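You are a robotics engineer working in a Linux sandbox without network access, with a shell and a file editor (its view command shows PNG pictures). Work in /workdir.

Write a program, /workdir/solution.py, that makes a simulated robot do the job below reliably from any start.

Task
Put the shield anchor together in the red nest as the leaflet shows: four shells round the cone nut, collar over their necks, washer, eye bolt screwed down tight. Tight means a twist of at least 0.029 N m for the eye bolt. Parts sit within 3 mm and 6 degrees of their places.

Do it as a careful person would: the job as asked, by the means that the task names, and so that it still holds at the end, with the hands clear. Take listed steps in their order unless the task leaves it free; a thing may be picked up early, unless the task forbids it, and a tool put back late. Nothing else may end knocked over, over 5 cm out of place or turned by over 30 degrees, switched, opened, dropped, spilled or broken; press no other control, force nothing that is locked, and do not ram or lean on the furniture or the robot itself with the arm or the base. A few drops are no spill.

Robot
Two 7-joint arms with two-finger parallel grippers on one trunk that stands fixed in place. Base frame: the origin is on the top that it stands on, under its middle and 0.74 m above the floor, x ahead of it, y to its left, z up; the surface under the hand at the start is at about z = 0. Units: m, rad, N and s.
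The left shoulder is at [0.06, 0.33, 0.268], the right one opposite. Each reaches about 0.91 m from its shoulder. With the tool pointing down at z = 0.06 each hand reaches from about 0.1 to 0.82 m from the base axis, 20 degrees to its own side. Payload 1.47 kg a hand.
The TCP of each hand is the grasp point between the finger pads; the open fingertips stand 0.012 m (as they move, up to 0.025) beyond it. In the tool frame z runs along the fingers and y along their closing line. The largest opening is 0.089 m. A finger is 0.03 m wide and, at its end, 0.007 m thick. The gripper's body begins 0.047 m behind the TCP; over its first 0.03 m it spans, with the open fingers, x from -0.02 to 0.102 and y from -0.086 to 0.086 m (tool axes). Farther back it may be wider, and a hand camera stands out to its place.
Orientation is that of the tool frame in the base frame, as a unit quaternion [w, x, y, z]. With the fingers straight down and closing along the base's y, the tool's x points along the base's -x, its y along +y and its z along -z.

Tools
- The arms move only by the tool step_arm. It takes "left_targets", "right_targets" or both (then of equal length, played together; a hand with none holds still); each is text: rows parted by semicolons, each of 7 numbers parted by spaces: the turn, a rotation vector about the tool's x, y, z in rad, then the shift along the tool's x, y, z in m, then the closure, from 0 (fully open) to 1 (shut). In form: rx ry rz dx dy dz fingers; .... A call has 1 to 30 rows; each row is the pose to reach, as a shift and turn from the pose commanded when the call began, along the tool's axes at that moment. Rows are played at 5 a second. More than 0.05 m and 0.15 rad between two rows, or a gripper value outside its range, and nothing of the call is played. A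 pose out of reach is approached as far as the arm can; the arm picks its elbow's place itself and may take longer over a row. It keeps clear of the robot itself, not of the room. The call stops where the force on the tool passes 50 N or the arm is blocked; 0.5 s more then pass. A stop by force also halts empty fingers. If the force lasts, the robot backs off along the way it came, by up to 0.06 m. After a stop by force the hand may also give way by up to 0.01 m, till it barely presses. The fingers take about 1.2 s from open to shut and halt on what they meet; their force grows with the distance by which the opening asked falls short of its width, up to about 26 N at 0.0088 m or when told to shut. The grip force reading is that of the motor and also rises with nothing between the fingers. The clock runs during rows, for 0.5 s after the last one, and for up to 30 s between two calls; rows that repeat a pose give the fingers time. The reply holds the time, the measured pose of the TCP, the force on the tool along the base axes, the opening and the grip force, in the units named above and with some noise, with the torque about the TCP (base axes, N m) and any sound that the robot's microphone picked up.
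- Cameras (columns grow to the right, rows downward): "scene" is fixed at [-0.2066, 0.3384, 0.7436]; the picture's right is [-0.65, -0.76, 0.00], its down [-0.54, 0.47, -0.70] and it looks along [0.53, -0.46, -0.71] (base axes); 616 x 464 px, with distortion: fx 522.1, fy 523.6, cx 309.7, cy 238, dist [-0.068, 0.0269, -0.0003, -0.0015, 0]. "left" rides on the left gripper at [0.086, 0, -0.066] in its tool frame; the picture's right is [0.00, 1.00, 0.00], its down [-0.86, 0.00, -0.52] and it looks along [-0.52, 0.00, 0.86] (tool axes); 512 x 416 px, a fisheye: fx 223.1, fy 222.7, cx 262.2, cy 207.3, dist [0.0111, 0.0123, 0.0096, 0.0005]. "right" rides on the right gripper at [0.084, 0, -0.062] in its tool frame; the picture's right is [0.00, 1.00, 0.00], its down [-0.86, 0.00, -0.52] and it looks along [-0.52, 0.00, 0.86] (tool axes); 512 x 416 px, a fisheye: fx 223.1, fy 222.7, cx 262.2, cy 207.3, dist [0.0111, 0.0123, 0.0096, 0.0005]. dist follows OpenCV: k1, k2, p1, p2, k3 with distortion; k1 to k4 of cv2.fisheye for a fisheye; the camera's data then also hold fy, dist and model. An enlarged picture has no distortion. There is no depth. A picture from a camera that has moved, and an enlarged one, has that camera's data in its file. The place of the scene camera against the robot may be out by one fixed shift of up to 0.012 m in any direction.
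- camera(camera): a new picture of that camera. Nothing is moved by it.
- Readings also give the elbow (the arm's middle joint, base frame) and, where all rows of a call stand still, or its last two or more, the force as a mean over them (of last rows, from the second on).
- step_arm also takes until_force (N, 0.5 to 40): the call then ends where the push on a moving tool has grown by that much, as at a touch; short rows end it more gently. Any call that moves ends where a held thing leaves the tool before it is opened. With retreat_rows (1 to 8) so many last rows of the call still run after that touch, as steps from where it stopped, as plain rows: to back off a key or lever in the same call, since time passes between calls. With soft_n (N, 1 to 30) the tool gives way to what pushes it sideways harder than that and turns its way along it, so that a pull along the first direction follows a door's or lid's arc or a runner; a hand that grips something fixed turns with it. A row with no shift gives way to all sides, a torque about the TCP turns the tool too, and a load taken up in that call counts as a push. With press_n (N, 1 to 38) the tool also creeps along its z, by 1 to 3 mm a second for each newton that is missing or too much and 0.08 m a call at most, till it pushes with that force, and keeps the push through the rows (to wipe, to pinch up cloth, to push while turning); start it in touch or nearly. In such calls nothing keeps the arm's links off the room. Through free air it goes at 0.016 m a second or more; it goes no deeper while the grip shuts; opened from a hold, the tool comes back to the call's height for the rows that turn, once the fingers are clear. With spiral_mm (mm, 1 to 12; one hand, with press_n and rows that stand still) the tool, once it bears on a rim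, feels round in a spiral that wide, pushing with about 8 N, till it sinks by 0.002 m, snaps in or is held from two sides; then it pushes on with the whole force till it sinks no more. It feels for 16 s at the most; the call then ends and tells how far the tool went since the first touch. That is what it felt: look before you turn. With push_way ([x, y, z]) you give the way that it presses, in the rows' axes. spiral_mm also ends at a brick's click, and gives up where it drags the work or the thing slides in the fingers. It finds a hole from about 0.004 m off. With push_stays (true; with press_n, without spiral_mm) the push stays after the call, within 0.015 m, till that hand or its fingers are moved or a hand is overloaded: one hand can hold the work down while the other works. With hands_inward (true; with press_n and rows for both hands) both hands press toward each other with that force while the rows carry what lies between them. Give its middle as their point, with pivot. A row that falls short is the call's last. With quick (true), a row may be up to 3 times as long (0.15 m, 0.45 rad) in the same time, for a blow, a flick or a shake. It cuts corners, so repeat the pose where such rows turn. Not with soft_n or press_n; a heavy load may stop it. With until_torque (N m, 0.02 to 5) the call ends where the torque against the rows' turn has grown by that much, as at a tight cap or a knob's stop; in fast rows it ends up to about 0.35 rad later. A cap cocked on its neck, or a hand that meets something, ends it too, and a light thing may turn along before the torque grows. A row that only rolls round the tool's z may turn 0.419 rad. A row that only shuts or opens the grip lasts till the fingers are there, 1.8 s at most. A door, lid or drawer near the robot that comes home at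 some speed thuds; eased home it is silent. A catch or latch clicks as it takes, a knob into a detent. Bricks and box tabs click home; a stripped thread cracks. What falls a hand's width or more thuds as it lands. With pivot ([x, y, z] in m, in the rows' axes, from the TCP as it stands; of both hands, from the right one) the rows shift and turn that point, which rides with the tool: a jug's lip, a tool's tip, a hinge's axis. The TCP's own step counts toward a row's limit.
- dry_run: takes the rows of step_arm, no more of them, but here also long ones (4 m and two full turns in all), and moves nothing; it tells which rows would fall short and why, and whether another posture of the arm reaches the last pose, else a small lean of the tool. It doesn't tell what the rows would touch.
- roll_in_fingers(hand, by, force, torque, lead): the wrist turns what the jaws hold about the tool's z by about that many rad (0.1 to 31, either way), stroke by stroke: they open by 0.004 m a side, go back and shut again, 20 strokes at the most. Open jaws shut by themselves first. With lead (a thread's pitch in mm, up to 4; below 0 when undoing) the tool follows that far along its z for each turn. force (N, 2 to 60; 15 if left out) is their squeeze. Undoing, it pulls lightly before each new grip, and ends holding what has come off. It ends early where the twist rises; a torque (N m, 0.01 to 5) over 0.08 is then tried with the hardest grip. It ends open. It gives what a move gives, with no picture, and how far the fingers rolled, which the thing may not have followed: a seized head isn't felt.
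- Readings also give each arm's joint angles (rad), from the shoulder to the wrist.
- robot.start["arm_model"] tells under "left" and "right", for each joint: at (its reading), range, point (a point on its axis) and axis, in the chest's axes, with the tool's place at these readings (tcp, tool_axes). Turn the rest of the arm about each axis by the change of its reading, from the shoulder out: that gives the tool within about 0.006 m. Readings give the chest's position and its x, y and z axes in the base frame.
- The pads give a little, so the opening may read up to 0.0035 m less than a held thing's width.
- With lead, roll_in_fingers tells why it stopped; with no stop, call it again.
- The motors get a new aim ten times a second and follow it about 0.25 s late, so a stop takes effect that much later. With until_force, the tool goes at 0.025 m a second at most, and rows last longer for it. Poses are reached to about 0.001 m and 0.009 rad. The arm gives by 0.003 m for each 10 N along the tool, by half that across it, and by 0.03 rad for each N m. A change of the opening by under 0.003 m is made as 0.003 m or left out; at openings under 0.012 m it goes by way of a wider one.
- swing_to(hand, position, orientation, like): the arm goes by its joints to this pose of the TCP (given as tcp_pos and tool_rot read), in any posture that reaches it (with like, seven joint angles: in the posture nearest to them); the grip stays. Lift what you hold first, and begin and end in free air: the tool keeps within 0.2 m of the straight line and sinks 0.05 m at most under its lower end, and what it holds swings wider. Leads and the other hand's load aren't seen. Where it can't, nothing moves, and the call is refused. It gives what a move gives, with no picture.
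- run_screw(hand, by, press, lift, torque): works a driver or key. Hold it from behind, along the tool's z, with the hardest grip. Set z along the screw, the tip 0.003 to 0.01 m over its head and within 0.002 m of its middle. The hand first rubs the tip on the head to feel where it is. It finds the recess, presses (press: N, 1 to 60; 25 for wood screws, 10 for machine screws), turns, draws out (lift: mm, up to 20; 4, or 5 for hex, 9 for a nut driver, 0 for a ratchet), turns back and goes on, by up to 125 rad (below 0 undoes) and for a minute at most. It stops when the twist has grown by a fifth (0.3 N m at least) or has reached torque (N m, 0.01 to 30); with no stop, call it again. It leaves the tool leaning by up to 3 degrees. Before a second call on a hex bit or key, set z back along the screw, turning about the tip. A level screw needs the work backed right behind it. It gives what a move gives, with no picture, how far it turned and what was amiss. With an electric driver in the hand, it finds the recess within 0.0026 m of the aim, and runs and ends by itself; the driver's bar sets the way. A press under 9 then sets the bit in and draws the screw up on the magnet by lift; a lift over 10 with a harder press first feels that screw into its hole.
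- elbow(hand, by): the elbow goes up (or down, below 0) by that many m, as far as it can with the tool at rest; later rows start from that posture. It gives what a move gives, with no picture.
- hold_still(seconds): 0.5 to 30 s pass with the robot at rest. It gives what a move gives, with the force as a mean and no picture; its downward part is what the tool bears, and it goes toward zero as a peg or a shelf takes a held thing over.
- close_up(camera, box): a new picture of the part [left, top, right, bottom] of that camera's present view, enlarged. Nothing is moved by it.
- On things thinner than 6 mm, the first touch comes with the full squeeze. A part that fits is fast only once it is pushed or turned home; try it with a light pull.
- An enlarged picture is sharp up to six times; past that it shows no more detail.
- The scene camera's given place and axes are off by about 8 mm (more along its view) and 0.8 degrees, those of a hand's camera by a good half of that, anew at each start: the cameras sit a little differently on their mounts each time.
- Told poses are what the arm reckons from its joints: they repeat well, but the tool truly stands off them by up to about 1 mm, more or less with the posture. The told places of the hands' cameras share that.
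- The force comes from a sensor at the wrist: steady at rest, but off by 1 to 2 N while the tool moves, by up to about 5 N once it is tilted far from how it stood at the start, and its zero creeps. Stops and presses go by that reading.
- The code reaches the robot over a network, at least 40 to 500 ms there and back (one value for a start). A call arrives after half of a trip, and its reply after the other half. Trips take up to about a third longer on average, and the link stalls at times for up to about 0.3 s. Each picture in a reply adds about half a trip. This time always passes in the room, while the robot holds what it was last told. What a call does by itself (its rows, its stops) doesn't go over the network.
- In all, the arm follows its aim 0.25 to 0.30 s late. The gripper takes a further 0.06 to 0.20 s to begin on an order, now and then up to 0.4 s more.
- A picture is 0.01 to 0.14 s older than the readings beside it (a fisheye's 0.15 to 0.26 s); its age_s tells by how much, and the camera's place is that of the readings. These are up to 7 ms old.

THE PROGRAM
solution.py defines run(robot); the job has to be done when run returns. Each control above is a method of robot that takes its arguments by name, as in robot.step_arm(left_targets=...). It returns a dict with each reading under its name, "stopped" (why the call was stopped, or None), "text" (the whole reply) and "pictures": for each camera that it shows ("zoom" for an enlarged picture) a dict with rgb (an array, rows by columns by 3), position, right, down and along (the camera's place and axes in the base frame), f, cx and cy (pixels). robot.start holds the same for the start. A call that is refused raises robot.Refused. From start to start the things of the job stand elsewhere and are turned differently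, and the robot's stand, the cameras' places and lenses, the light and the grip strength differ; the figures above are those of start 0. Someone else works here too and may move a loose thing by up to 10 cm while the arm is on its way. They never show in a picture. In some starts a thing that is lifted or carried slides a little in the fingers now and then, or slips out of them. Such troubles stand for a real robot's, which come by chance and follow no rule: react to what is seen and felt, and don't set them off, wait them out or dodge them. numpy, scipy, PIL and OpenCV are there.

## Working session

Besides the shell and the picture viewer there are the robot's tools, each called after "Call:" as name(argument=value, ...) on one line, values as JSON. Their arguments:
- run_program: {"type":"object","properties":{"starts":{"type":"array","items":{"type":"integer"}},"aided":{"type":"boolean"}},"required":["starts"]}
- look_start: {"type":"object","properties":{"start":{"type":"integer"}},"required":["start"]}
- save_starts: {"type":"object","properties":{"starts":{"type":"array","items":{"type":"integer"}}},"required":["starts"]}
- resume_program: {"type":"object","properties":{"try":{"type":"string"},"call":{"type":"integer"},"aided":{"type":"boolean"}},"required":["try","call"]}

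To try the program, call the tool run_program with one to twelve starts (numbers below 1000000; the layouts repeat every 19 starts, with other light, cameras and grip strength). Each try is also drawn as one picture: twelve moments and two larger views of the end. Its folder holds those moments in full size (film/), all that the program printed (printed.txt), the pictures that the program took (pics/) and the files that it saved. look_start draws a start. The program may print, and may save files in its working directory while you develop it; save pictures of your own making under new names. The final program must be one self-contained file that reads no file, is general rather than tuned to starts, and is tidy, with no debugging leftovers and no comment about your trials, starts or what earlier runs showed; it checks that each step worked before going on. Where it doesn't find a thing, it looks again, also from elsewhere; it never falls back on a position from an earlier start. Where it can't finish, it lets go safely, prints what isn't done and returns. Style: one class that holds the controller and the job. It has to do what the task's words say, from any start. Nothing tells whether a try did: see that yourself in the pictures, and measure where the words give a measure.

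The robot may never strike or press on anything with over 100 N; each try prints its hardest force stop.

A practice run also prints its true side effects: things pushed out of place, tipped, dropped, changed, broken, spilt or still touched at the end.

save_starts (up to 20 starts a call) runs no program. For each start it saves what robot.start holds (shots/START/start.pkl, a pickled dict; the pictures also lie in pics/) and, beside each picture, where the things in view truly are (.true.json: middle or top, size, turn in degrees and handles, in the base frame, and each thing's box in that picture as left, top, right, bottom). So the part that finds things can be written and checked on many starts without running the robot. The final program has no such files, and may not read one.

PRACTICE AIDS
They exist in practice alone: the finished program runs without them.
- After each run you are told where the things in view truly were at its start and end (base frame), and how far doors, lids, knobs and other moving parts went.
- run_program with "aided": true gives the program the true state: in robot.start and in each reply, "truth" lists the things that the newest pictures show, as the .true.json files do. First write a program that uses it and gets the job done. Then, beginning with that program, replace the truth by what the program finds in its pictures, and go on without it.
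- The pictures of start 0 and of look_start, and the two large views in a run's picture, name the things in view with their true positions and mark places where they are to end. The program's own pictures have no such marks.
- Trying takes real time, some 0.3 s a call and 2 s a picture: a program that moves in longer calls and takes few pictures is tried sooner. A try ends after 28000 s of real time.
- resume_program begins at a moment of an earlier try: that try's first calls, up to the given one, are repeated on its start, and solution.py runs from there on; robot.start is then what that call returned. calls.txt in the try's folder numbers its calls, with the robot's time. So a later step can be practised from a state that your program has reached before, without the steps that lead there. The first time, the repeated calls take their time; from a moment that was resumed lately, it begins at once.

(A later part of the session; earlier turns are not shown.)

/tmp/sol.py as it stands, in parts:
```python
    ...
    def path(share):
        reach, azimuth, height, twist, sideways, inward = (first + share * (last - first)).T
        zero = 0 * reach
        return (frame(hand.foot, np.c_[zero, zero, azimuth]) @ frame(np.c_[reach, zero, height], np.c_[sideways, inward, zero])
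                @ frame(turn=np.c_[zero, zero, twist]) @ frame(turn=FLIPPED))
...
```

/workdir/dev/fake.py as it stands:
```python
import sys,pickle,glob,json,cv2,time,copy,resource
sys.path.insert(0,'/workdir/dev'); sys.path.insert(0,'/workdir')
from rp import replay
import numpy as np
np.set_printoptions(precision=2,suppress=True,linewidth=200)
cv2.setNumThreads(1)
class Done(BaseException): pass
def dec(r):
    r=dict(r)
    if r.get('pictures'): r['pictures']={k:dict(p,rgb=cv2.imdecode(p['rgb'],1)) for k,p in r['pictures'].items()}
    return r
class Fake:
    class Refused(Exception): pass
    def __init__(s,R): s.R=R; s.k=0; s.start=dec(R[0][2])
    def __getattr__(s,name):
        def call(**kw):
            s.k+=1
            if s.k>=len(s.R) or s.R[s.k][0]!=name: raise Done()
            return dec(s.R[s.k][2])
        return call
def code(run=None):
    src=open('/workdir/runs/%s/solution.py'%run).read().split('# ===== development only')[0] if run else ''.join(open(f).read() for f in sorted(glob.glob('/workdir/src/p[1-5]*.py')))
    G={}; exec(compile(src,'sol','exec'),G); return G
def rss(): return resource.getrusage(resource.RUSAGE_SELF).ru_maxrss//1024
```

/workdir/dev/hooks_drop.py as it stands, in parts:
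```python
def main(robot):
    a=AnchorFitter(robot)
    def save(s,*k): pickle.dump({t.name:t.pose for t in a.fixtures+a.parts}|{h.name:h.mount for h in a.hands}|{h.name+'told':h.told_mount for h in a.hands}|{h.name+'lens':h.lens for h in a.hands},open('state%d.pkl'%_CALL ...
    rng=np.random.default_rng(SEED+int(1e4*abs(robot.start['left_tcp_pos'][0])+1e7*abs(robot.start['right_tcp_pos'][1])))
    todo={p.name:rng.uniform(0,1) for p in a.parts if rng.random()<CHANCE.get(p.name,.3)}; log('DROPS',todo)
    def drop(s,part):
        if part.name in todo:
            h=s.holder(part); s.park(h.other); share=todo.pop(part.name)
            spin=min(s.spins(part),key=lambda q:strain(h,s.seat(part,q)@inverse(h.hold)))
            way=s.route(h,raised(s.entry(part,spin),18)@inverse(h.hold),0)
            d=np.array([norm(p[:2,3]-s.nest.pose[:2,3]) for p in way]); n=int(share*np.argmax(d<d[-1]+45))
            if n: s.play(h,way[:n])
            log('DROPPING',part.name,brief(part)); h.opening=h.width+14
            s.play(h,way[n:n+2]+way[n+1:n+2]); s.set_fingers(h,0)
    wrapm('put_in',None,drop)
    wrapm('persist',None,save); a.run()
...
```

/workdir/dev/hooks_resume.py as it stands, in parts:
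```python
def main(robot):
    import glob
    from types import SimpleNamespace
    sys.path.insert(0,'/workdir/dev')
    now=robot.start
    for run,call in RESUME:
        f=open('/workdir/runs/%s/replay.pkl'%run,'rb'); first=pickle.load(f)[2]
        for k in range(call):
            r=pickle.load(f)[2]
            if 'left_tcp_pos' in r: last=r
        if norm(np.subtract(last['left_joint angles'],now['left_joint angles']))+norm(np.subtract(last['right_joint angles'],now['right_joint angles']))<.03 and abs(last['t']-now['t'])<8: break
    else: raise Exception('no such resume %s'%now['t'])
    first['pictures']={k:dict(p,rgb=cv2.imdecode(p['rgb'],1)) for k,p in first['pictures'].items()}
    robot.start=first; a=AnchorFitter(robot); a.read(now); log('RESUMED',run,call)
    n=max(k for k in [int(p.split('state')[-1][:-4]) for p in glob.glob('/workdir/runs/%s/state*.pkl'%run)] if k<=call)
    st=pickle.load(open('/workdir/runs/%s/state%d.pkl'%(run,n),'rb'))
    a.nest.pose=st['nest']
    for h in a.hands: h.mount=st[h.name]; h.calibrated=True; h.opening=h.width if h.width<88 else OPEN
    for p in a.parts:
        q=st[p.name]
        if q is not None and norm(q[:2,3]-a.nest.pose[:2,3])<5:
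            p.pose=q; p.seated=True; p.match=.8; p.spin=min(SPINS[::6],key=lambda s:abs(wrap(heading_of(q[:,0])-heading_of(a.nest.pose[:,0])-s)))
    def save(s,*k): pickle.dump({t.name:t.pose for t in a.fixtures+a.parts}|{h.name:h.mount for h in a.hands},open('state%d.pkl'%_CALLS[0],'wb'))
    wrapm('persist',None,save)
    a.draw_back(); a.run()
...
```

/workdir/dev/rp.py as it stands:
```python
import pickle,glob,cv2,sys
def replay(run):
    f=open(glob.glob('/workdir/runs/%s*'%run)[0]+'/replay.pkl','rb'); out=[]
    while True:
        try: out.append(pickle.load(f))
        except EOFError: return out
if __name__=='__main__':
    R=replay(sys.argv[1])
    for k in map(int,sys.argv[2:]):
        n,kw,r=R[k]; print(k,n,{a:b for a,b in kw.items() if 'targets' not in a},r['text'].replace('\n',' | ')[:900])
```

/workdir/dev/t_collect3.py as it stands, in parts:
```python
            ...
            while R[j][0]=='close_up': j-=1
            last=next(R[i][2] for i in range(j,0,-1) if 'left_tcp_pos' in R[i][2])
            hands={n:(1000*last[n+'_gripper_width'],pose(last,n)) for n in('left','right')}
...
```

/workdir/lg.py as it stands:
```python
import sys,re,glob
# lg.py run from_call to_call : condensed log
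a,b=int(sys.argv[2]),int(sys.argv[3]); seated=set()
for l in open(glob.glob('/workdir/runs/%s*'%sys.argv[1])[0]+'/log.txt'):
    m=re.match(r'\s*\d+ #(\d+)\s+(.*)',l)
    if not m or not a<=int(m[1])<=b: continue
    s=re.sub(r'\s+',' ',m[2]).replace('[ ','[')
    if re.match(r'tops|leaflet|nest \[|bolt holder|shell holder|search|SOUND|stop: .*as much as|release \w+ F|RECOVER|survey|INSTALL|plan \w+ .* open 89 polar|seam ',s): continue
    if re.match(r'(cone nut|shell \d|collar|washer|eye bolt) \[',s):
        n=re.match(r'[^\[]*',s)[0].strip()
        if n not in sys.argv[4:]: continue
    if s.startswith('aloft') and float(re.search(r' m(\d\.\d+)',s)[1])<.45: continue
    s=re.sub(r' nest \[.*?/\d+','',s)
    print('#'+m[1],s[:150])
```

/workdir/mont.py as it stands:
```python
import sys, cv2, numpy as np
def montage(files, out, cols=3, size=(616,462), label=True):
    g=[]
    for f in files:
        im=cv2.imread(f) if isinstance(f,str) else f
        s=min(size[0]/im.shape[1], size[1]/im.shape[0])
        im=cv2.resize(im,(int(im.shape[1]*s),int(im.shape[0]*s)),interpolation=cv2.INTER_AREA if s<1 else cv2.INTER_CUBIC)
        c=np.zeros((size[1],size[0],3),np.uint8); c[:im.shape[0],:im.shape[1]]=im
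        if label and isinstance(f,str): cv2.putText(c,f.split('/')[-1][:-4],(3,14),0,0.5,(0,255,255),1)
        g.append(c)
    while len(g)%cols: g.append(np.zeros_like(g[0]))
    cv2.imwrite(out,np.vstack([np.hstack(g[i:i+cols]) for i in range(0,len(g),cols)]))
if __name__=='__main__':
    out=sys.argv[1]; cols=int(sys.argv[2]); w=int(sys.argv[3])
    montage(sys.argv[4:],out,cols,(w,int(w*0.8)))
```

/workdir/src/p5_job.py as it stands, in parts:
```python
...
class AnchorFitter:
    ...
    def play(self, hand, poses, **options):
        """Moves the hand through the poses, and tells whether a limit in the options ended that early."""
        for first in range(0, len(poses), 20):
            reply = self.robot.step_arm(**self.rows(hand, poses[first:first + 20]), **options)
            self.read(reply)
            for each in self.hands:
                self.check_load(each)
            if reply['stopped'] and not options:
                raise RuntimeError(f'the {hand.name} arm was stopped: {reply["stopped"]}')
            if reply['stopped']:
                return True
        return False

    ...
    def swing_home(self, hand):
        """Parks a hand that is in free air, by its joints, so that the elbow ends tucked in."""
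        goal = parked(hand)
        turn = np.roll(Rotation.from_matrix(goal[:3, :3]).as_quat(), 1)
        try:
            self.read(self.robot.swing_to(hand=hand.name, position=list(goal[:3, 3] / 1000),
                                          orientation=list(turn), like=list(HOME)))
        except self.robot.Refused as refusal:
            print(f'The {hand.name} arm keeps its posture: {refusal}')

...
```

View /workdir/v/a.png

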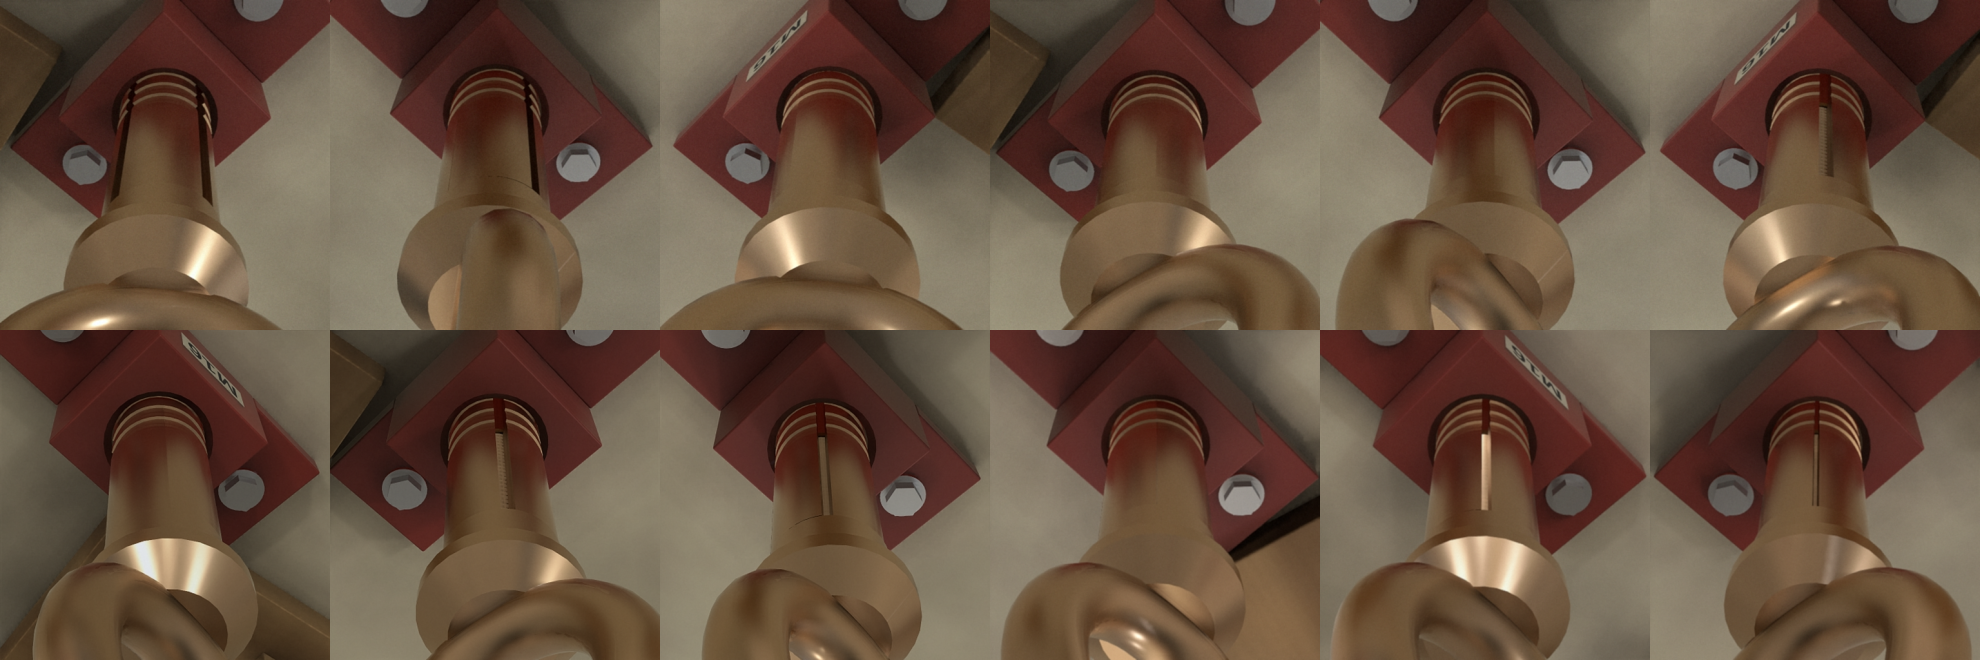

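```bash
cd /workdir && grep -v "search\|SOUND\|plan \|  \(leaflet\|nest\|bolt holder\|shell holder\) \[" runs/029_start100/log.txt | sed -n '1,200p' | awk '{$1="";print}' | sed 's/nest \[[^]]*\] tilt([^)]*) /nest /' | cut -c1-210 | sed -n '12,95p'
```

```text
 #37 eye bolt [ 299.8 -138.9 17.7] tilt(4.1 85.3 +0) hd86 m0.69/0
 #43 locate cone nut [ 313.9 -400.1 12.7] tilt(26.6 63.1 +0) hd63 m0.81/160 [6]
 #51 locate cone nut [ 313.7 -400.6 13.1] tilt(26.0 63.3 +0) hd64 m0.79/160 [7]
 #55 stop: stopped in row 4 (right hand): the force on the tool changed by as much as was asked; the commanded pose now lies on the
 #55 touched; to go [-0.2 1. -2.2] tcp z 32.5
 #61 took cone nut side right w25.9
 #68 locate cone nut [ 364. -110.1 190.9] tilt(-7.6 19.4 +1) hd93 m0.88/410 [8]
 #77 locate cone nut [ 363.5 -110.6 190.3] tilt(-7.8 19.2 +1) hd92 m0.86/339 [9]
 #82 release right [ 363.3 -110.3 189.9] tilt(-7.8 19.2 +1) hd92 m0.81/0 F [ 2. -2.5 5.2]
 #84 took cone nut top left w19.1
 #92 sight cone nut [314.5 -4. 58.5] tilt(0.1 1.0 +1) hd76 m0.79/243 nest hd-0 m0.78/445 slid [ 0.6 0.5 -0.3 -0.2 0.9 0.8] [10]
 #92 tops
 #96 stop: stopped in row 16 (left hand): the force on the tool changed by as much as was asked; the commanded pose now lies on the
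 #96 touched; to go [ 0.3 -0.3 -3. ] tcp z 64.5
 #96 release left [314.6 -3.3 13.3] tilt(-0.0 -0.3 +1) hd75 m0.79/243 F [-0.4 1.3 1.2]
 #100 sight cone nut [314.6 -3.2 11.9] tilt(0.4 -0.2 +1) hd76 m0.91/161 nest hd0 m0.83/412 [11]
 #100 tops
 #100 INSTALL shell 1
 #107 locate shell 1 [368.3 106.7 13.8] tilt(-0.1 0.5 +1) hd-171 m0.91/279 [12]
 #115 locate shell 1 [368.3 107.2 13.8] tilt(0.0 0.4 +1) hd-171 m0.84/266 [13]
 #122 took shell 1 top left w4.7
 #129 sight shell 1 [315.8 -15.5 59.6] tilt(0.0 -0.7 +1) hd-91 m0.85/420 nest hd0 m0.81/499 slid [-1.8 0.7 -1.1 -0.1 0.7 -0.7] [14]
 #129 tops [ 0.2 0.4 47.6]/0.85
 #137 release left [313.5 -4. 27.2] tilt(0.3 -0.1 +1) hd-90 m0.85/420 F [-0.2 0.7 -0.9]
 #142 sight shell 1 [314.5 -4.1 16.2] tilt(-0.1 0.3 +1) hd-89 m0.69/453 nest hd0 m0.75/505 [15]
 #142 tops [ 0.2 0.4 47.6]/0.72
 #142 INSTALL shell 2
 #149 locate shell 2 [379. 43.9 13.8] tilt(-0.1 0.4 +1) hd-171 m0.84/279 [16]
 #157 locate shell 2 [379.2 44. 13.8] tilt(-0.1 0.7 +1) hd-171 m0.88/264 [17]
 #164 took shell 2 top left w4.7
 #171 sight shell 2 [301.1 -6.7 60.7] tilt(-0.0 0.0 +1) hd-180 m0.86/444 nest hd0 m0.84/423 slid [-0.3 1.5 0.4 -0.1 0. -0.2] [18]
 #171 tops [ 0. 0.3 47.6]/0.80 [ 0.5 -8.5 109.5]/0.93
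 #179 release left [314.3 -4.7 27.8] tilt(0.3 0.2 +1) hd-180 m0.86/444 F [ 0. 0.3 -0.9]
 #184 sight shell 2 [315.2 -4.8 17.8] tilt(0.2 0.0 +1) hd-180 m0.89/289 nest hd0 m0.86/412 [19]
 #184 tops [ 0.6 0. 47.7]/0.78 [ 0.5 -8.8 110. ]/0.92
 #184 INSTALL shell 3
 #192 locate shell 3 [434.2 118.8 13.8] tilt(0.1 -0.5 +1) hd-170 m0.80/290 [20]
 #200 locate shell 3 [434.6 119.4 13.9] tilt(-0.0 -0.9 +1) hd-169 m0.84/263 [21]
 #205 took shell 3 top right w4.7
 #213 sight shell 3 [315.6 9.5 61. ] tilt(-0.5 0.2 +1) hd90 m0.80/429 nest hd-0 m0.82/494 slid [-0.6 -0.5 1.2 -0.2 0.5 0.4] [22]
 #213 tops [ 0.1 0.4 47.6]/0.85 [ 0.3 -8.4 109.7]/0.92 [ -7.2 0.4 110.1]/0.83
 #221 release right [314.3 -4.5 27.8] tilt(-0.0 0.0 +1) hd90 m0.80/429 F [ 0.8 -0.1 0. ]
 #226 sight shell 3 [313.1 -4.7 17.5] tilt(0.6 0.1 +1) hd89 m0.83/465 nest hd-0 m0.81/469 [23]
 #226 tops [ 0. 0.4 47.4]/0.84 [ 0.2 -8.3 109.5]/0.91 [ -7.1 0.2 109.9]/0.84
 #226 INSTALL shell 4
 #233 locate shell 4 [445.5 56.9 14. ] tilt(-0.4 -0.5 +1) hd-173 m0.75/288 [24]
 #239 locate shell 4 [445.6 57.5 14. ] tilt(-0.4 -0.5 +1) hd-171 m0.81/241 [25]
 #246 took shell 4 top right w4.7
 #254 sight shell 4 [327. -3.9 61.7] tilt(0.5 -0.1 +1) hd-1 m0.83/414 nest hd0 m0.79/406 slid [-1.5 1.3 1.5 0.2 0.5 -1.3] [26]
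 #254 tops [ 0.2 0.6 47.5]/0.89 [ 0.5 -7.9 109.8]/0.91 [ -7.2 0.8 109.9]/0.73 [ 0.3 9.3 109.7]/0.90
 #260 release right [314.9 -5.3 27.7] tilt(-0.1 -0.1 +1) hd-0 m0.83/414 F [ 1. -0.1 -0.1]
 #265 sight shell 4 [314.7 -5.4 17.1] tilt(-0.1 0.2 +1) hd1 m0.81/352 nest hd-0 m0.80/377 [27]
 #265 tops [ 0.3 0.8 47.6]/0.67 [ 0.9 -6.9 109.9]/0.67 [ -6.5 0.8 110.4]/0.66 [ 0.4 9.6 109.9]/0.89
 #265 INSTALL collar
 #273 locate collar [235.4 69.4 0.5] tilt(-0.6 0.3 +1) hd-1 m0.78/173 [28]
 #281 locate collar [235.1 69.8 0.5] tilt(-0.1 0.0 +1) hd-2 m0.87/163 [29]
 #288 took collar top right w26.3
 #296 sight collar [311.1 -2.8 128.2] tilt(2.2 -1.5 +1) hd-153 m0.70/189 nest hd-0 m0.82/465 slid [ 2.1 -3.5 -2.1 -2.3 -1. -2.9] [30]
 #296 tops [-0. 0.8 47.3]/0.86 [ 0.1 -7.5 109.7]/0.77 [ -7.3 1.1 109.9]/0.76 [ 0. 8.9 109.4]/0.84 [ 8.6 0.6 109.3]/0.94
 #300 stop: stopped in row 7 (right hand): the force on the tool changed by as much as was asked; the commanded pose now lies on the
 #300 touched; to go [-1. -1.8 -9.6] tcp z 136.2
 #304 sight collar [312. -4.6 129.5] tilt(0.8 -0.7 +1) hd-150 m0.62/203 nest hd-0 m0.80/476 slid [ 1.3 -1.4 -1.3 -1.1 -0.7 0.5] [31]
 #304 tops [ 0.1 1. 47.2]/0.50 [ 0.5 -7.8 109.4]/0.74 [ -7.2 1.2 109.9]/0.66 [ -0. 9. 109.2]/0.83 [ 8.6 0.6 109.2]/0.95
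 #308 stop: stopped in row 8 (right hand): the force on the tool changed by as much as was asked; the commanded pose now lies on the
 #308 touched; to go [-0. -1.1 -8.1] tcp z 136.1
 #312 sight collar [315.2 -4.3 128.9] tilt(-1.8 0.4 +1) hd-151 m0.53/212 nest hd-0 m0.79/478 slid [-0.8 -0. -1.8 1.5 1.2 -0.6] [32]
 #312 tops [ 0.4 1.5 47.1]/0.50 [ 0.2 -7.8 109.2]/0.71 [ -7.2 1. 109.9]/0.66 [ -0.2 8.8 109.1]/0.81 [ 8.4 0.6 109.2]/0.93
 #316 stop: stopped in row 8 (right hand): the force on the tool changed by as much as was asked; the commanded pose now lies on the
 #316 touched; to go [-0.4 -0.6 -6. ] tcp z 135.8
 #317 TROUBLE in put_in : the collar does not go in
 #317 RECOVER collar False
 #317 INSTALL collar
 #325 sight collar [318. -4. 136.4] tilt(2.9 0.7 +1) hd-119 m0.79/184 nest hd0 m0.82/449 slid [-1.8 2.6 5.4 -2.4 -1.8 1. ] [33]
 #325 tops [ 0.3 1.7 47. ]/0.50 [ 0.5 -7.6 109.2]/0.74 [ -7.7 0.8 109.7]/0.64 [ -0.2 8.9 109.1]/0.95 [ 8.6 0.6 109.3]/0.93
 #329 stop: stopped in row 7 (right hand): the force on the tool changed by as much as was asked; the commanded pose now lies on the
 #329 touched; to go [ -1.5 -0.8 -10.9] tcp z 135.3
 #333 sight collar [312.9 -5.3 132.7] tilt(0.5 0.5 +1) hd-121 m0.81/201 nest hd-0 m0.82/474 slid [-0. 0.4 1.9 0.1 -0.4 -1.7] [34]
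 #333 tops [ 0.3 1.9 47.1]/1.00 [ 0.7 -7.6 109.2]/0.76 [ -7.8 0.8 109.7]/0.64 [ -0.1 8.9 109.1]/0.95 [ 8.6 0.6 109.3]/0.96
 #337 stop: stopped in row 6 (right hand): the force on the tool changed by as much as was asked; the commanded pose now lies on the
 #337 touched; to go [ -1. -1.4 -12. ] tcp z 134.5
 #341 sight collar [314.2 -4.8 130.7] tilt(-0.1 -0.3 +1) hd-121 m0.81/209 nest hd-0 m0.83/469 slid [ 0.2 -0.1 -0.1 -0. -0. -0.5] [35]
 #341 tops [ 0.2 1.9 47. ]/0.88 [ 0.4 -8.1 109.1]/0.83 [ -8.2 0.9 109.6]/0.61 [ -0.1 8.8 109.2]/0.92 [ 8.6 0.5 109.4]/0.94
 #345 release right [315.5 -3.6 99.3] tilt(-0.1 -0.3 +1) hd-120 m0.81/209 F [ 0.7 -0.8 3.9]
 #350 sight collar [314.8 -4.3 100. ] tilt(0.7 0.4 +1) hd-120 m0.79/454 nest hd-0 m0.79/489 [36]
```

```bash
cd /workdir && python lg.py 029_start111 500 560 collar | head -40;  python lg.py 029_start102 0 700 | grep -B6 -A3 "fell short" | head -70
```

```text
#500 dry: right hand would fall short: row 1, 2 (row 1: the arm would meet the other arm; short by 0.026 m and 0.0 rad; another posture of the arm reaches 
#501 dry: right hand would fall short: row 1, 2 (row 1: the arm would meet the other arm; short by 0.026 m and 0.0 rad; another posture of the arm reaches 
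#502 dry: right hand would fall short: row 1 (row 1: the arm would meet the other arm; short by 0.007 m and 0.0 rad; another posture of the arm reaches the
#503 dry: right hand would fall short: row 1 (row 1: the arm would meet the other arm; short by 0.007 m and 0.0 rad; another posture of the arm reaches the
#504 dry: right hand would fall short: row 1, 2 (row 1: the arm would meet the other arm; short by 0.026 m and 0.0 rad; another posture of the arm reaches 
#505 dry: right hand would fall short: row 1, 2 (row 1: the arm would meet the other arm; short by 0.026 m and 0.0 rad; another posture of the arm reaches 
#506 dry: right hand would fall short: row 1, 2 (row 1: the arm would meet the other arm; short by 0.026 m and 0.0 rad; another posture of the arm reaches 
#507 dry: right hand would fall short: row 1, 2 (row 1: the arm would meet the other arm; short by 0.026 m and 0.0 rad; another posture of the arm reaches 
#508 dry: right hand would fall short: row 1, 2 (row 1: the arm would meet the other arm; short by 0.026 m and 0.0 rad; another posture of the arm reaches 
#509 dry: right hand would fall short: row 1, 2 (row 1: the arm would meet the other arm; short by 0.026 m and 0.0 rad; another posture of the arm reaches 
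#510 dry: right hand would fall short: row 1, 2 (row 1: the arm would meet the other arm; short by 0.026 m and 0.0 rad; another posture of the arm reaches 
#511 dry: right hand would fall short: row 1, 2 (row 1: the arm would meet the other arm; short by 0.026 m and 0.0 rad; another posture of the arm reaches 
#512 dry: right hand would fall short: row 1, 2, 3 (row 1: the arm would meet the other arm; short by 0.026 m and 0.0 rad; another posture of the arm reach
#513 dry: right hand would fall short: row 1, 2 (row 1: the arm would meet the other arm; short by 0.026 m and 0.0 rad; another posture of the arm reaches 
#514 dry: right hand would fall short: row 1 (row 1: the arm would meet the other arm; short by 0.007 m and 0.0 rad; another posture of the arm reaches the
#515 dry: right hand would fall short: row 1, 2 (row 1: the arm would meet the other arm; short by 0.026 m and 0.0 rad; another posture of the arm reaches 
#516 dry: right hand would fall short: row 1, 2, 3 (row 1: the arm would meet the other arm; short by 0.026 m and 0.0 rad; another posture of the arm reach
#517 dry: right hand would fall short: row 1 (row 1: the arm would meet the other arm; short by 0.007 m and 0.0 rad; another posture of the arm reaches the
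#517 plan right cost 1.32 gap 30.0 elbow 298 fold 2.47 wrist 0.53 open 0 polar [408. 54. 27.8 -90. -9.2 0. ]
#518 TROUBLE in travel : the right hand fell short of its goal 
#519 dry: right hand would fall short: row 1, 2, 3, 4, 5, 6, 7, 8, 9, 10 (row 1: the arm would meet the other arm; short by 0.026 m and 0.0 rad; another po
#520 dry: right hand would fall short: row 1, 2, 3, 4 (row 1: the arm would meet the other arm; short by 0.026 m and 0.0 rad; another posture of the arm re
#521 dry: right hand would fall short: row 1, 2, 3, 4 (row 1: the arm would meet the other arm; short by 0.026 m and 0.0 rad; another posture of the arm re
#522 dry: right hand would fall short: row 1, 2, 3 (row 1: the arm would meet the other arm; short by 0.026 m and 0.0 rad; another posture of the arm reach
#523 dry: right hand would fall short: row 1, 2, 3, 4 (row 1: the arm would meet the other arm; short by 0.026 m and 0.0 rad; another posture of the arm re
#524 dry: right hand would fall short: row 1, 2, 3 (row 1: the arm would meet the other arm; short by 0.026 m and 0.0 rad; another posture of the arm reach
#525 dry: right hand would fall short: row 1, 2, 3, 4, 5, 6, 7, 8, 9, 10, 11, 12 (row 1: the arm would meet the other arm; short by 0.026 m and 0.0 rad; an
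#526 dry: right hand would fall short: row 1, 2, 3 (row 1: the arm would meet the other arm; short by 0.026 m and 0.0 rad; another posture of the arm reach
#527 dry: right hand would fall short: row 1, 2 (row 1: the arm would meet the other arm; short by 0.026 m and 0.0 rad; another posture of the arm reaches 
#528 dry: right hand would fall short: row 1, 2 (row 1: the arm would meet the other arm; short by 0.026 m and 0.0 rad; another posture of the arm reaches 
#529 dry: right hand would fall short: row 1, 2 (row 1: the arm would meet the other arm; short by 0.026 m and 0.0 rad; another posture of the arm reaches 
#530 dry: right hand would fall short: row 1, 2 (row 1: the arm would meet the other arm; short by 0.026 m and 0.0 rad; another posture of the arm reaches 
#531 dry: right hand would fall short: row 1, 2, 3 (row 1: the arm would meet the other arm; short by 0.026 m and 0.0 rad; another posture of the arm reach
#532 dry: right hand would fall short: row 1, 2 (row 1: the arm would meet the other arm; short by 0.026 m and 0.0 rad; another posture of the arm reaches 
#533 dry: right hand would fall short: row 1, 2, 3, 4, 5 (row 1: the arm would meet the other arm; short by 0.026 m and 0.0 rad; another posture of the arm
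#534 dry: right hand would fall short: row 1, 2 (row 1: the arm would meet the other arm; short by 0.026 m and 0.0 rad; another posture of the arm reaches 
#534 plan right cost 1.29 gap 30.0 elbow 283 fold 2.34 wrist 0.70 open 0 polar [454.5 69.7 127.5 -54.7 -7.5 -5.3]
#535 TROUBLE in travel : the right hand fell short of its goal 
#536 dry: right hand would fall short: row 1, 2, 3, 4, 5, 6, 7, 8, 9, 10 (row 1: the arm would meet the other arm; short by 0.026 m and 0.0 rad; another po
#537 dry: right hand would fall short: row 1, 2, 3, 4 (row 1: the arm would meet the other arm; short by 0.026 m and 0.0 rad; another posture of the arm re
#276 dry: right hand would fall short: row 1, 2 (row 1: the arm would meet the other arm; short by 0.004 m and 0.0 rad; another posture of the arm reaches 
#277 dry: right hand would fall short: row 1, 2 (row 1: the arm would meet the other arm; short by 0.004 m and 0.0 rad; another posture of the arm reaches 
#278 dry: right hand would fall short: row 1 (row 1: the arm would meet the other arm; short by 0.004 m and 0.0 rad; another posture of the arm reaches the
#279 dry: right hand would fall short: row 1 (row 1: the arm would meet the other arm; short by 0.004 m and 0.0 rad; another posture of the arm reaches the
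#280 dry: right hand would fall short: row 1, 2 (row 1: the arm would meet the other arm; short by 0.004 m and 0.0 rad; another posture of the arm reaches 
#280 plan right cost 0.65 gap 30.0 elbow 314 fold 2.02 wrist 1.02 open 0 polar [494.1 59.6 127.1 -74.7 8.8 2.4]
#281 TROUBLE in travel : the right hand fell short of its goal 
#282 dry: right hand would fall short: row 1 (row 1: the arm would meet the other arm; short by 0.031 m and 0.0 rad; another posture of the arm reaches the
#283 dry: right hand would fall short: row 1 (row 1: the arm would meet the other arm; short by 0.031 m and 0.0 rad; another posture of the arm reaches the
#284 dry: right hand would fall short: row 1 (row 1: the arm would meet the other arm; short by 0.031 m and 0.0 rad; another posture of the arm reaches the
--
#290 dry: right hand would fall short: row 1 (row 1: the arm would meet the other arm; short by 0.031 m and 0.0 rad; another posture of the arm reaches the
#291 dry: right hand would fall short: row 1 (row 1: the arm would meet the other arm; short by 0.031 m and 0.0 rad; another posture of the arm reaches the
#292 dry: right hand would fall short: row 1 (row 1: the arm would meet the other arm; short by 0.031 m and 0.0 rad; another posture of the arm reaches the
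#293 dry: right hand would fall short: row 1 (row 1: the arm would meet the other arm; short by 0.031 m and 0.0 rad; another posture of the arm reaches the
#294 dry: right hand would fall short: row 1 (row 1: the arm would meet the other arm; short by 0.031 m and 0.0 rad; another posture of the arm reaches the
#294 plan right cost 0.60 gap 30.0 elbow 309 fold 1.94 wrist 1.19 open 0 polar [492.3 59.5 127.1 -44.5 6.4 6.5]
#295 TROUBLE in travel : the right hand fell short of its goal 
#296 dry: right hand would fall short: row 1 (row 1: the arm would meet the other arm; short by 0.032 m and 0.0 rad; another posture of the arm reaches the
#297 dry: right hand would fall short: row 1, 2 (row 1: the arm would meet the other arm; short by 0.032 m and 0.0 rad; another posture of the arm reaches 
#298 dry: right hand would fall short: row 1, 2 (row 1: the arm would meet the other arm; short by 0.032 m and 0.0 rad; another posture of the arm reaches 
--
#301 dry: right hand would fall short: row 1 (row 1: the arm would meet the other arm; short by 0.032 m and 0.0 rad; another posture of the arm reaches the
#302 dry: right hand would fall short: row 1 (row 1: the arm would meet the other arm; short by 0.032 m and 0.0 rad; another posture of the arm reaches the
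#303 dry: right hand would fall short: row 1 (row 1: the arm would meet the other arm; short by 0.032 m and 0.0 rad; another posture of the arm reaches the
#304 dry: right hand would fall short: row 1 (row 1: the arm would meet the other arm; short by 0.032 m and 0.0 rad; another posture of the arm reaches the
#305 dry: right hand would fall short: row 1 (row 1: the arm would meet the other arm; short by 0.032 m and 0.0 rad; another posture of the arm reaches the
#305 plan right cost 0.65 gap 30.0 elbow 316 fold 2.11 wrist 0.86 open 0 polar [496.2 59.6 127.1 -104.7 8.9 -2.3]
#306 TROUBLE in travel : the right hand fell short of its goal 
#306 PUT DOWN
#307 dry: right hand would fall short: row 7, 8, 9, 10, 11, 12, 13 (row 7: the arm would meet the other arm; short by 0.004 m and 0.122 rad; another postur
#308 plan right cost 1.42 gap 17.0 elbow 299 fold 2.14 wrist 1.24 open 0 polar [470.1 66.2 27.8 90. -9.2 -0. ]Exception ignored on flushing sys.stdout:
BrokenPipeError: [Errno 32] Broken pipe
```

```bash
cd /workdir && python lg.py 029_start111 380 500 collar 2>/dev/null | grep -v "^#[0-9]* dry" | head -30; python - <<'E'
import sys; sys.path.insert(0,'dev')
from fake import *
for run,ks in (('029_start111',range(425,470)),('029_start102',range(255,283))):
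  R=replay(run)
  for k in ks:
    n,kw,r=R[k]
    if n in('step_arm','swing_to','elbow'): print(k,n,list(kw)[0][:5],'L',np.array(r['left_tcp_pos'])*1e3,np.array(r['left_elbow'])*1e3,'R',np.array(r['right_tcp_pos'])*1e3,np.array(r['right_elbow'])*1e3,np.array(r['right_joint angles']),r['stopped'], r['text'][r['text'].find('short')-60:][:160].replace('\n',' ') if 'short' in r['text'] else '')
  print(R[k][2]['text'][:700])
E
python mont.py v/a.png 2 800 runs/029_start111/film/1[01]*.png
```

```text
#383 locate collar [125.9 175.7 0.2] tilt(-0.1 0.7 +1) hd-5 m0.87/164 [36]
#390 took collar top right w26.4
#403 plan right cost 0.77 gap 30.0 elbow 287 fold 2.37 wrist 0.64 open 0 polar [455.2 69.8 127.5 -39.8 -5.9 -7. ]
#404 TROUBLE in travel : the right hand fell short of its goal 
#417 plan right cost 0.88 gap 30.0 elbow 274 fold 2.26 wrist 0.73 open 0 polar [452.5 69.6 127.5 -84.7 -9.1 -0.9]
#418 TROUBLE in travel : the right hand fell short of its goal 
#432 plan right cost 0.91 gap 30.0 elbow 290 fold 2.40 wrist 0.57 open 0 polar [456.2 70.1 127.5 4.8 0.8 -9.1]
#433 TROUBLE in travel : the right hand fell short of its goal 
#433 PUT DOWN
#455 plan right cost 1.26 gap 30.0 elbow 301 fold 2.51 wrist 0.46 open 0 polar [403.1 44. 27.8 90. 9.2 -0. ]
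#456 TROUBLE in travel : the right hand fell short of its goal 
#471 plan right cost 1.15 gap 30.0 elbow 289 fold 2.39 wrist 0.60 open 0 polar [455.8 69.9 127.5 -25. -3.9 -8.3]
#472 TROUBLE in travel : the right hand fell short of its goal 
#486 plan right cost 1.21 gap 30.0 elbow 287 fold 2.38 wrist 0.62 open 0 polar [455.5 70.4 127.5 34.5 5.2 -7.6]
#487 TROUBLE in travel : the right hand fell short of its goal 
#487 PUT DOWN
433 step_arm right L [280.3 410.2 309.1] [-105.   236.9  498.1] R [118.  162.6 145.6] [ 104.  -251.9  552.1] [ 0.58  0.16  0.92  2.21 -0.33  0.71  0.75] None he arm can: row 1 (row 1: the arm would meet the other arm; short by 0.026 m and 0.0 rad) right joints allow a turn about the tool's z of: [0.0, 0.0] chest posi
456 step_arm right L [280.3 410.2 309.1] [-105.   236.9  498.1] R [118.  162.6 145.6] [ 104.  -251.9  552.1] [ 0.58  0.16  0.92  2.21 -0.33  0.71  0.75] None he arm can: row 1 (row 1: the arm would meet the other arm; short by 0.026 m and 0.0 rad) right joints allow a turn about the tool's z of: [0.0, 0.0] chest posi
right hand would fall short: row 1, 2 (row 1: the arm would meet the other arm; short by 0.026 m and 0.0 rad; another posture of the arm reaches the last pose)
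255 step_arm right L [279.8 409.8 310.3] [-81.3 189.  489. ] R [170.3 186.7 144.6] [ 253.9 -221.8  466. ] [ 0.28  0.78  1.28  1.82 -0.62  1.18  1.5 ] None 
256 step_arm right L [279.8 409.8 310.3] [-81.3 189.  489. ] R [153.4 182.9  49.3] [ 267.1 -197.1  436.1] [ 0.38  0.88  1.11  1.9  -0.75  0.99  1.58] None 
257 step_arm right L [279.8 409.8 310.3] [-81.3 189.  489. ] R [152.3 183.1  38.8] [ 267.  -194.   431.8] [ 0.39  0.9   1.09  1.91 -0.76  0.97  1.59] None 
258 step_arm right L [279.8 409.8 310.3] [-81.3 189.  489. ] R [149.8 181.8  29.5] [ 271.9 -193.8  427.1] [ 0.39  0.92  1.09  1.92 -0.79  0.95  1.59] None 
260 step_arm right L [279.8 409.8 310.3] [-81.3 189.  489. ] R [149.9 182.   29.7] [ 270.  -190.9  427.1] [ 0.4   0.92  1.08  1.91 -0.79  0.96  1.6 ] None 
261 step_arm right L [279.8 409.8 310.3] [-81.3 189.  489. ] R [149.8 182.   28.8] [ 270.  -191.1  426.1] [ 0.4   0.92  1.08  1.91 -0.79  0.96  1.6 ] None 
262 step_arm right L [279.8 409.8 310.3] [-81.3 189.  489. ] R [149.9 182.   29.4] [ 269.9 -193.1  428.1] [ 0.39  0.91  1.08  1.92 -0.79  0.95  1.61] None 
263 step_arm right L [279.8 409.8 310.3] [-81.3 189.  489. ] R [150.1 181.7  27.3] [ 269.9 -191.1  425.9] [ 0.4   0.92  1.08  1.91 -0.79  0.96  1.6 ] None 
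264 step_arm right L [279.8 409.8 310.3] [-81.3 189.  489. ] R [150.1 181.7  27.3] [ 269.9 -191.1  425.9] [ 0.4   0.92  1.08  1.91 -0.79  0.96  1.6 ] None 
265 step_arm right L [279.8 409.8 310.3] [-81.3 189.  489. ] R [156.8 183.4  62. ] [ 265.  -201.   440.8] [ 0.36  0.87  1.13  1.9  -0.73  1.02  1.56] None 
266 step_arm right L [279.8 409.8 310.3] [-81.3 189.  489. ] R [170.  185.9 144.8] [ 254.2 -221.9  466.1] [ 0.28  0.78  1.27  1.82 -0.61  1.18  1.49] None 
281 step_arm right L [279.8 409.8 310.3] [-81.3 189.  489. ] R [170.1 186.3 167.1] [ 252.1 -224.9  470.2] [ 0.27  0.76  1.31  1.78 -0.59  1.24  1.49] None he arm can: row 1 (row 1: the arm would meet the other arm; short by 0.004 m and 0.0 rad) right joints allow a turn about the tool's z of: [0.175, 0.0] chest po
right hand would fall short: row 1 (row 1: the arm would meet the other arm; short by 0.031 m and 0.0 rad; another posture of the arm reaches the last pose)
```

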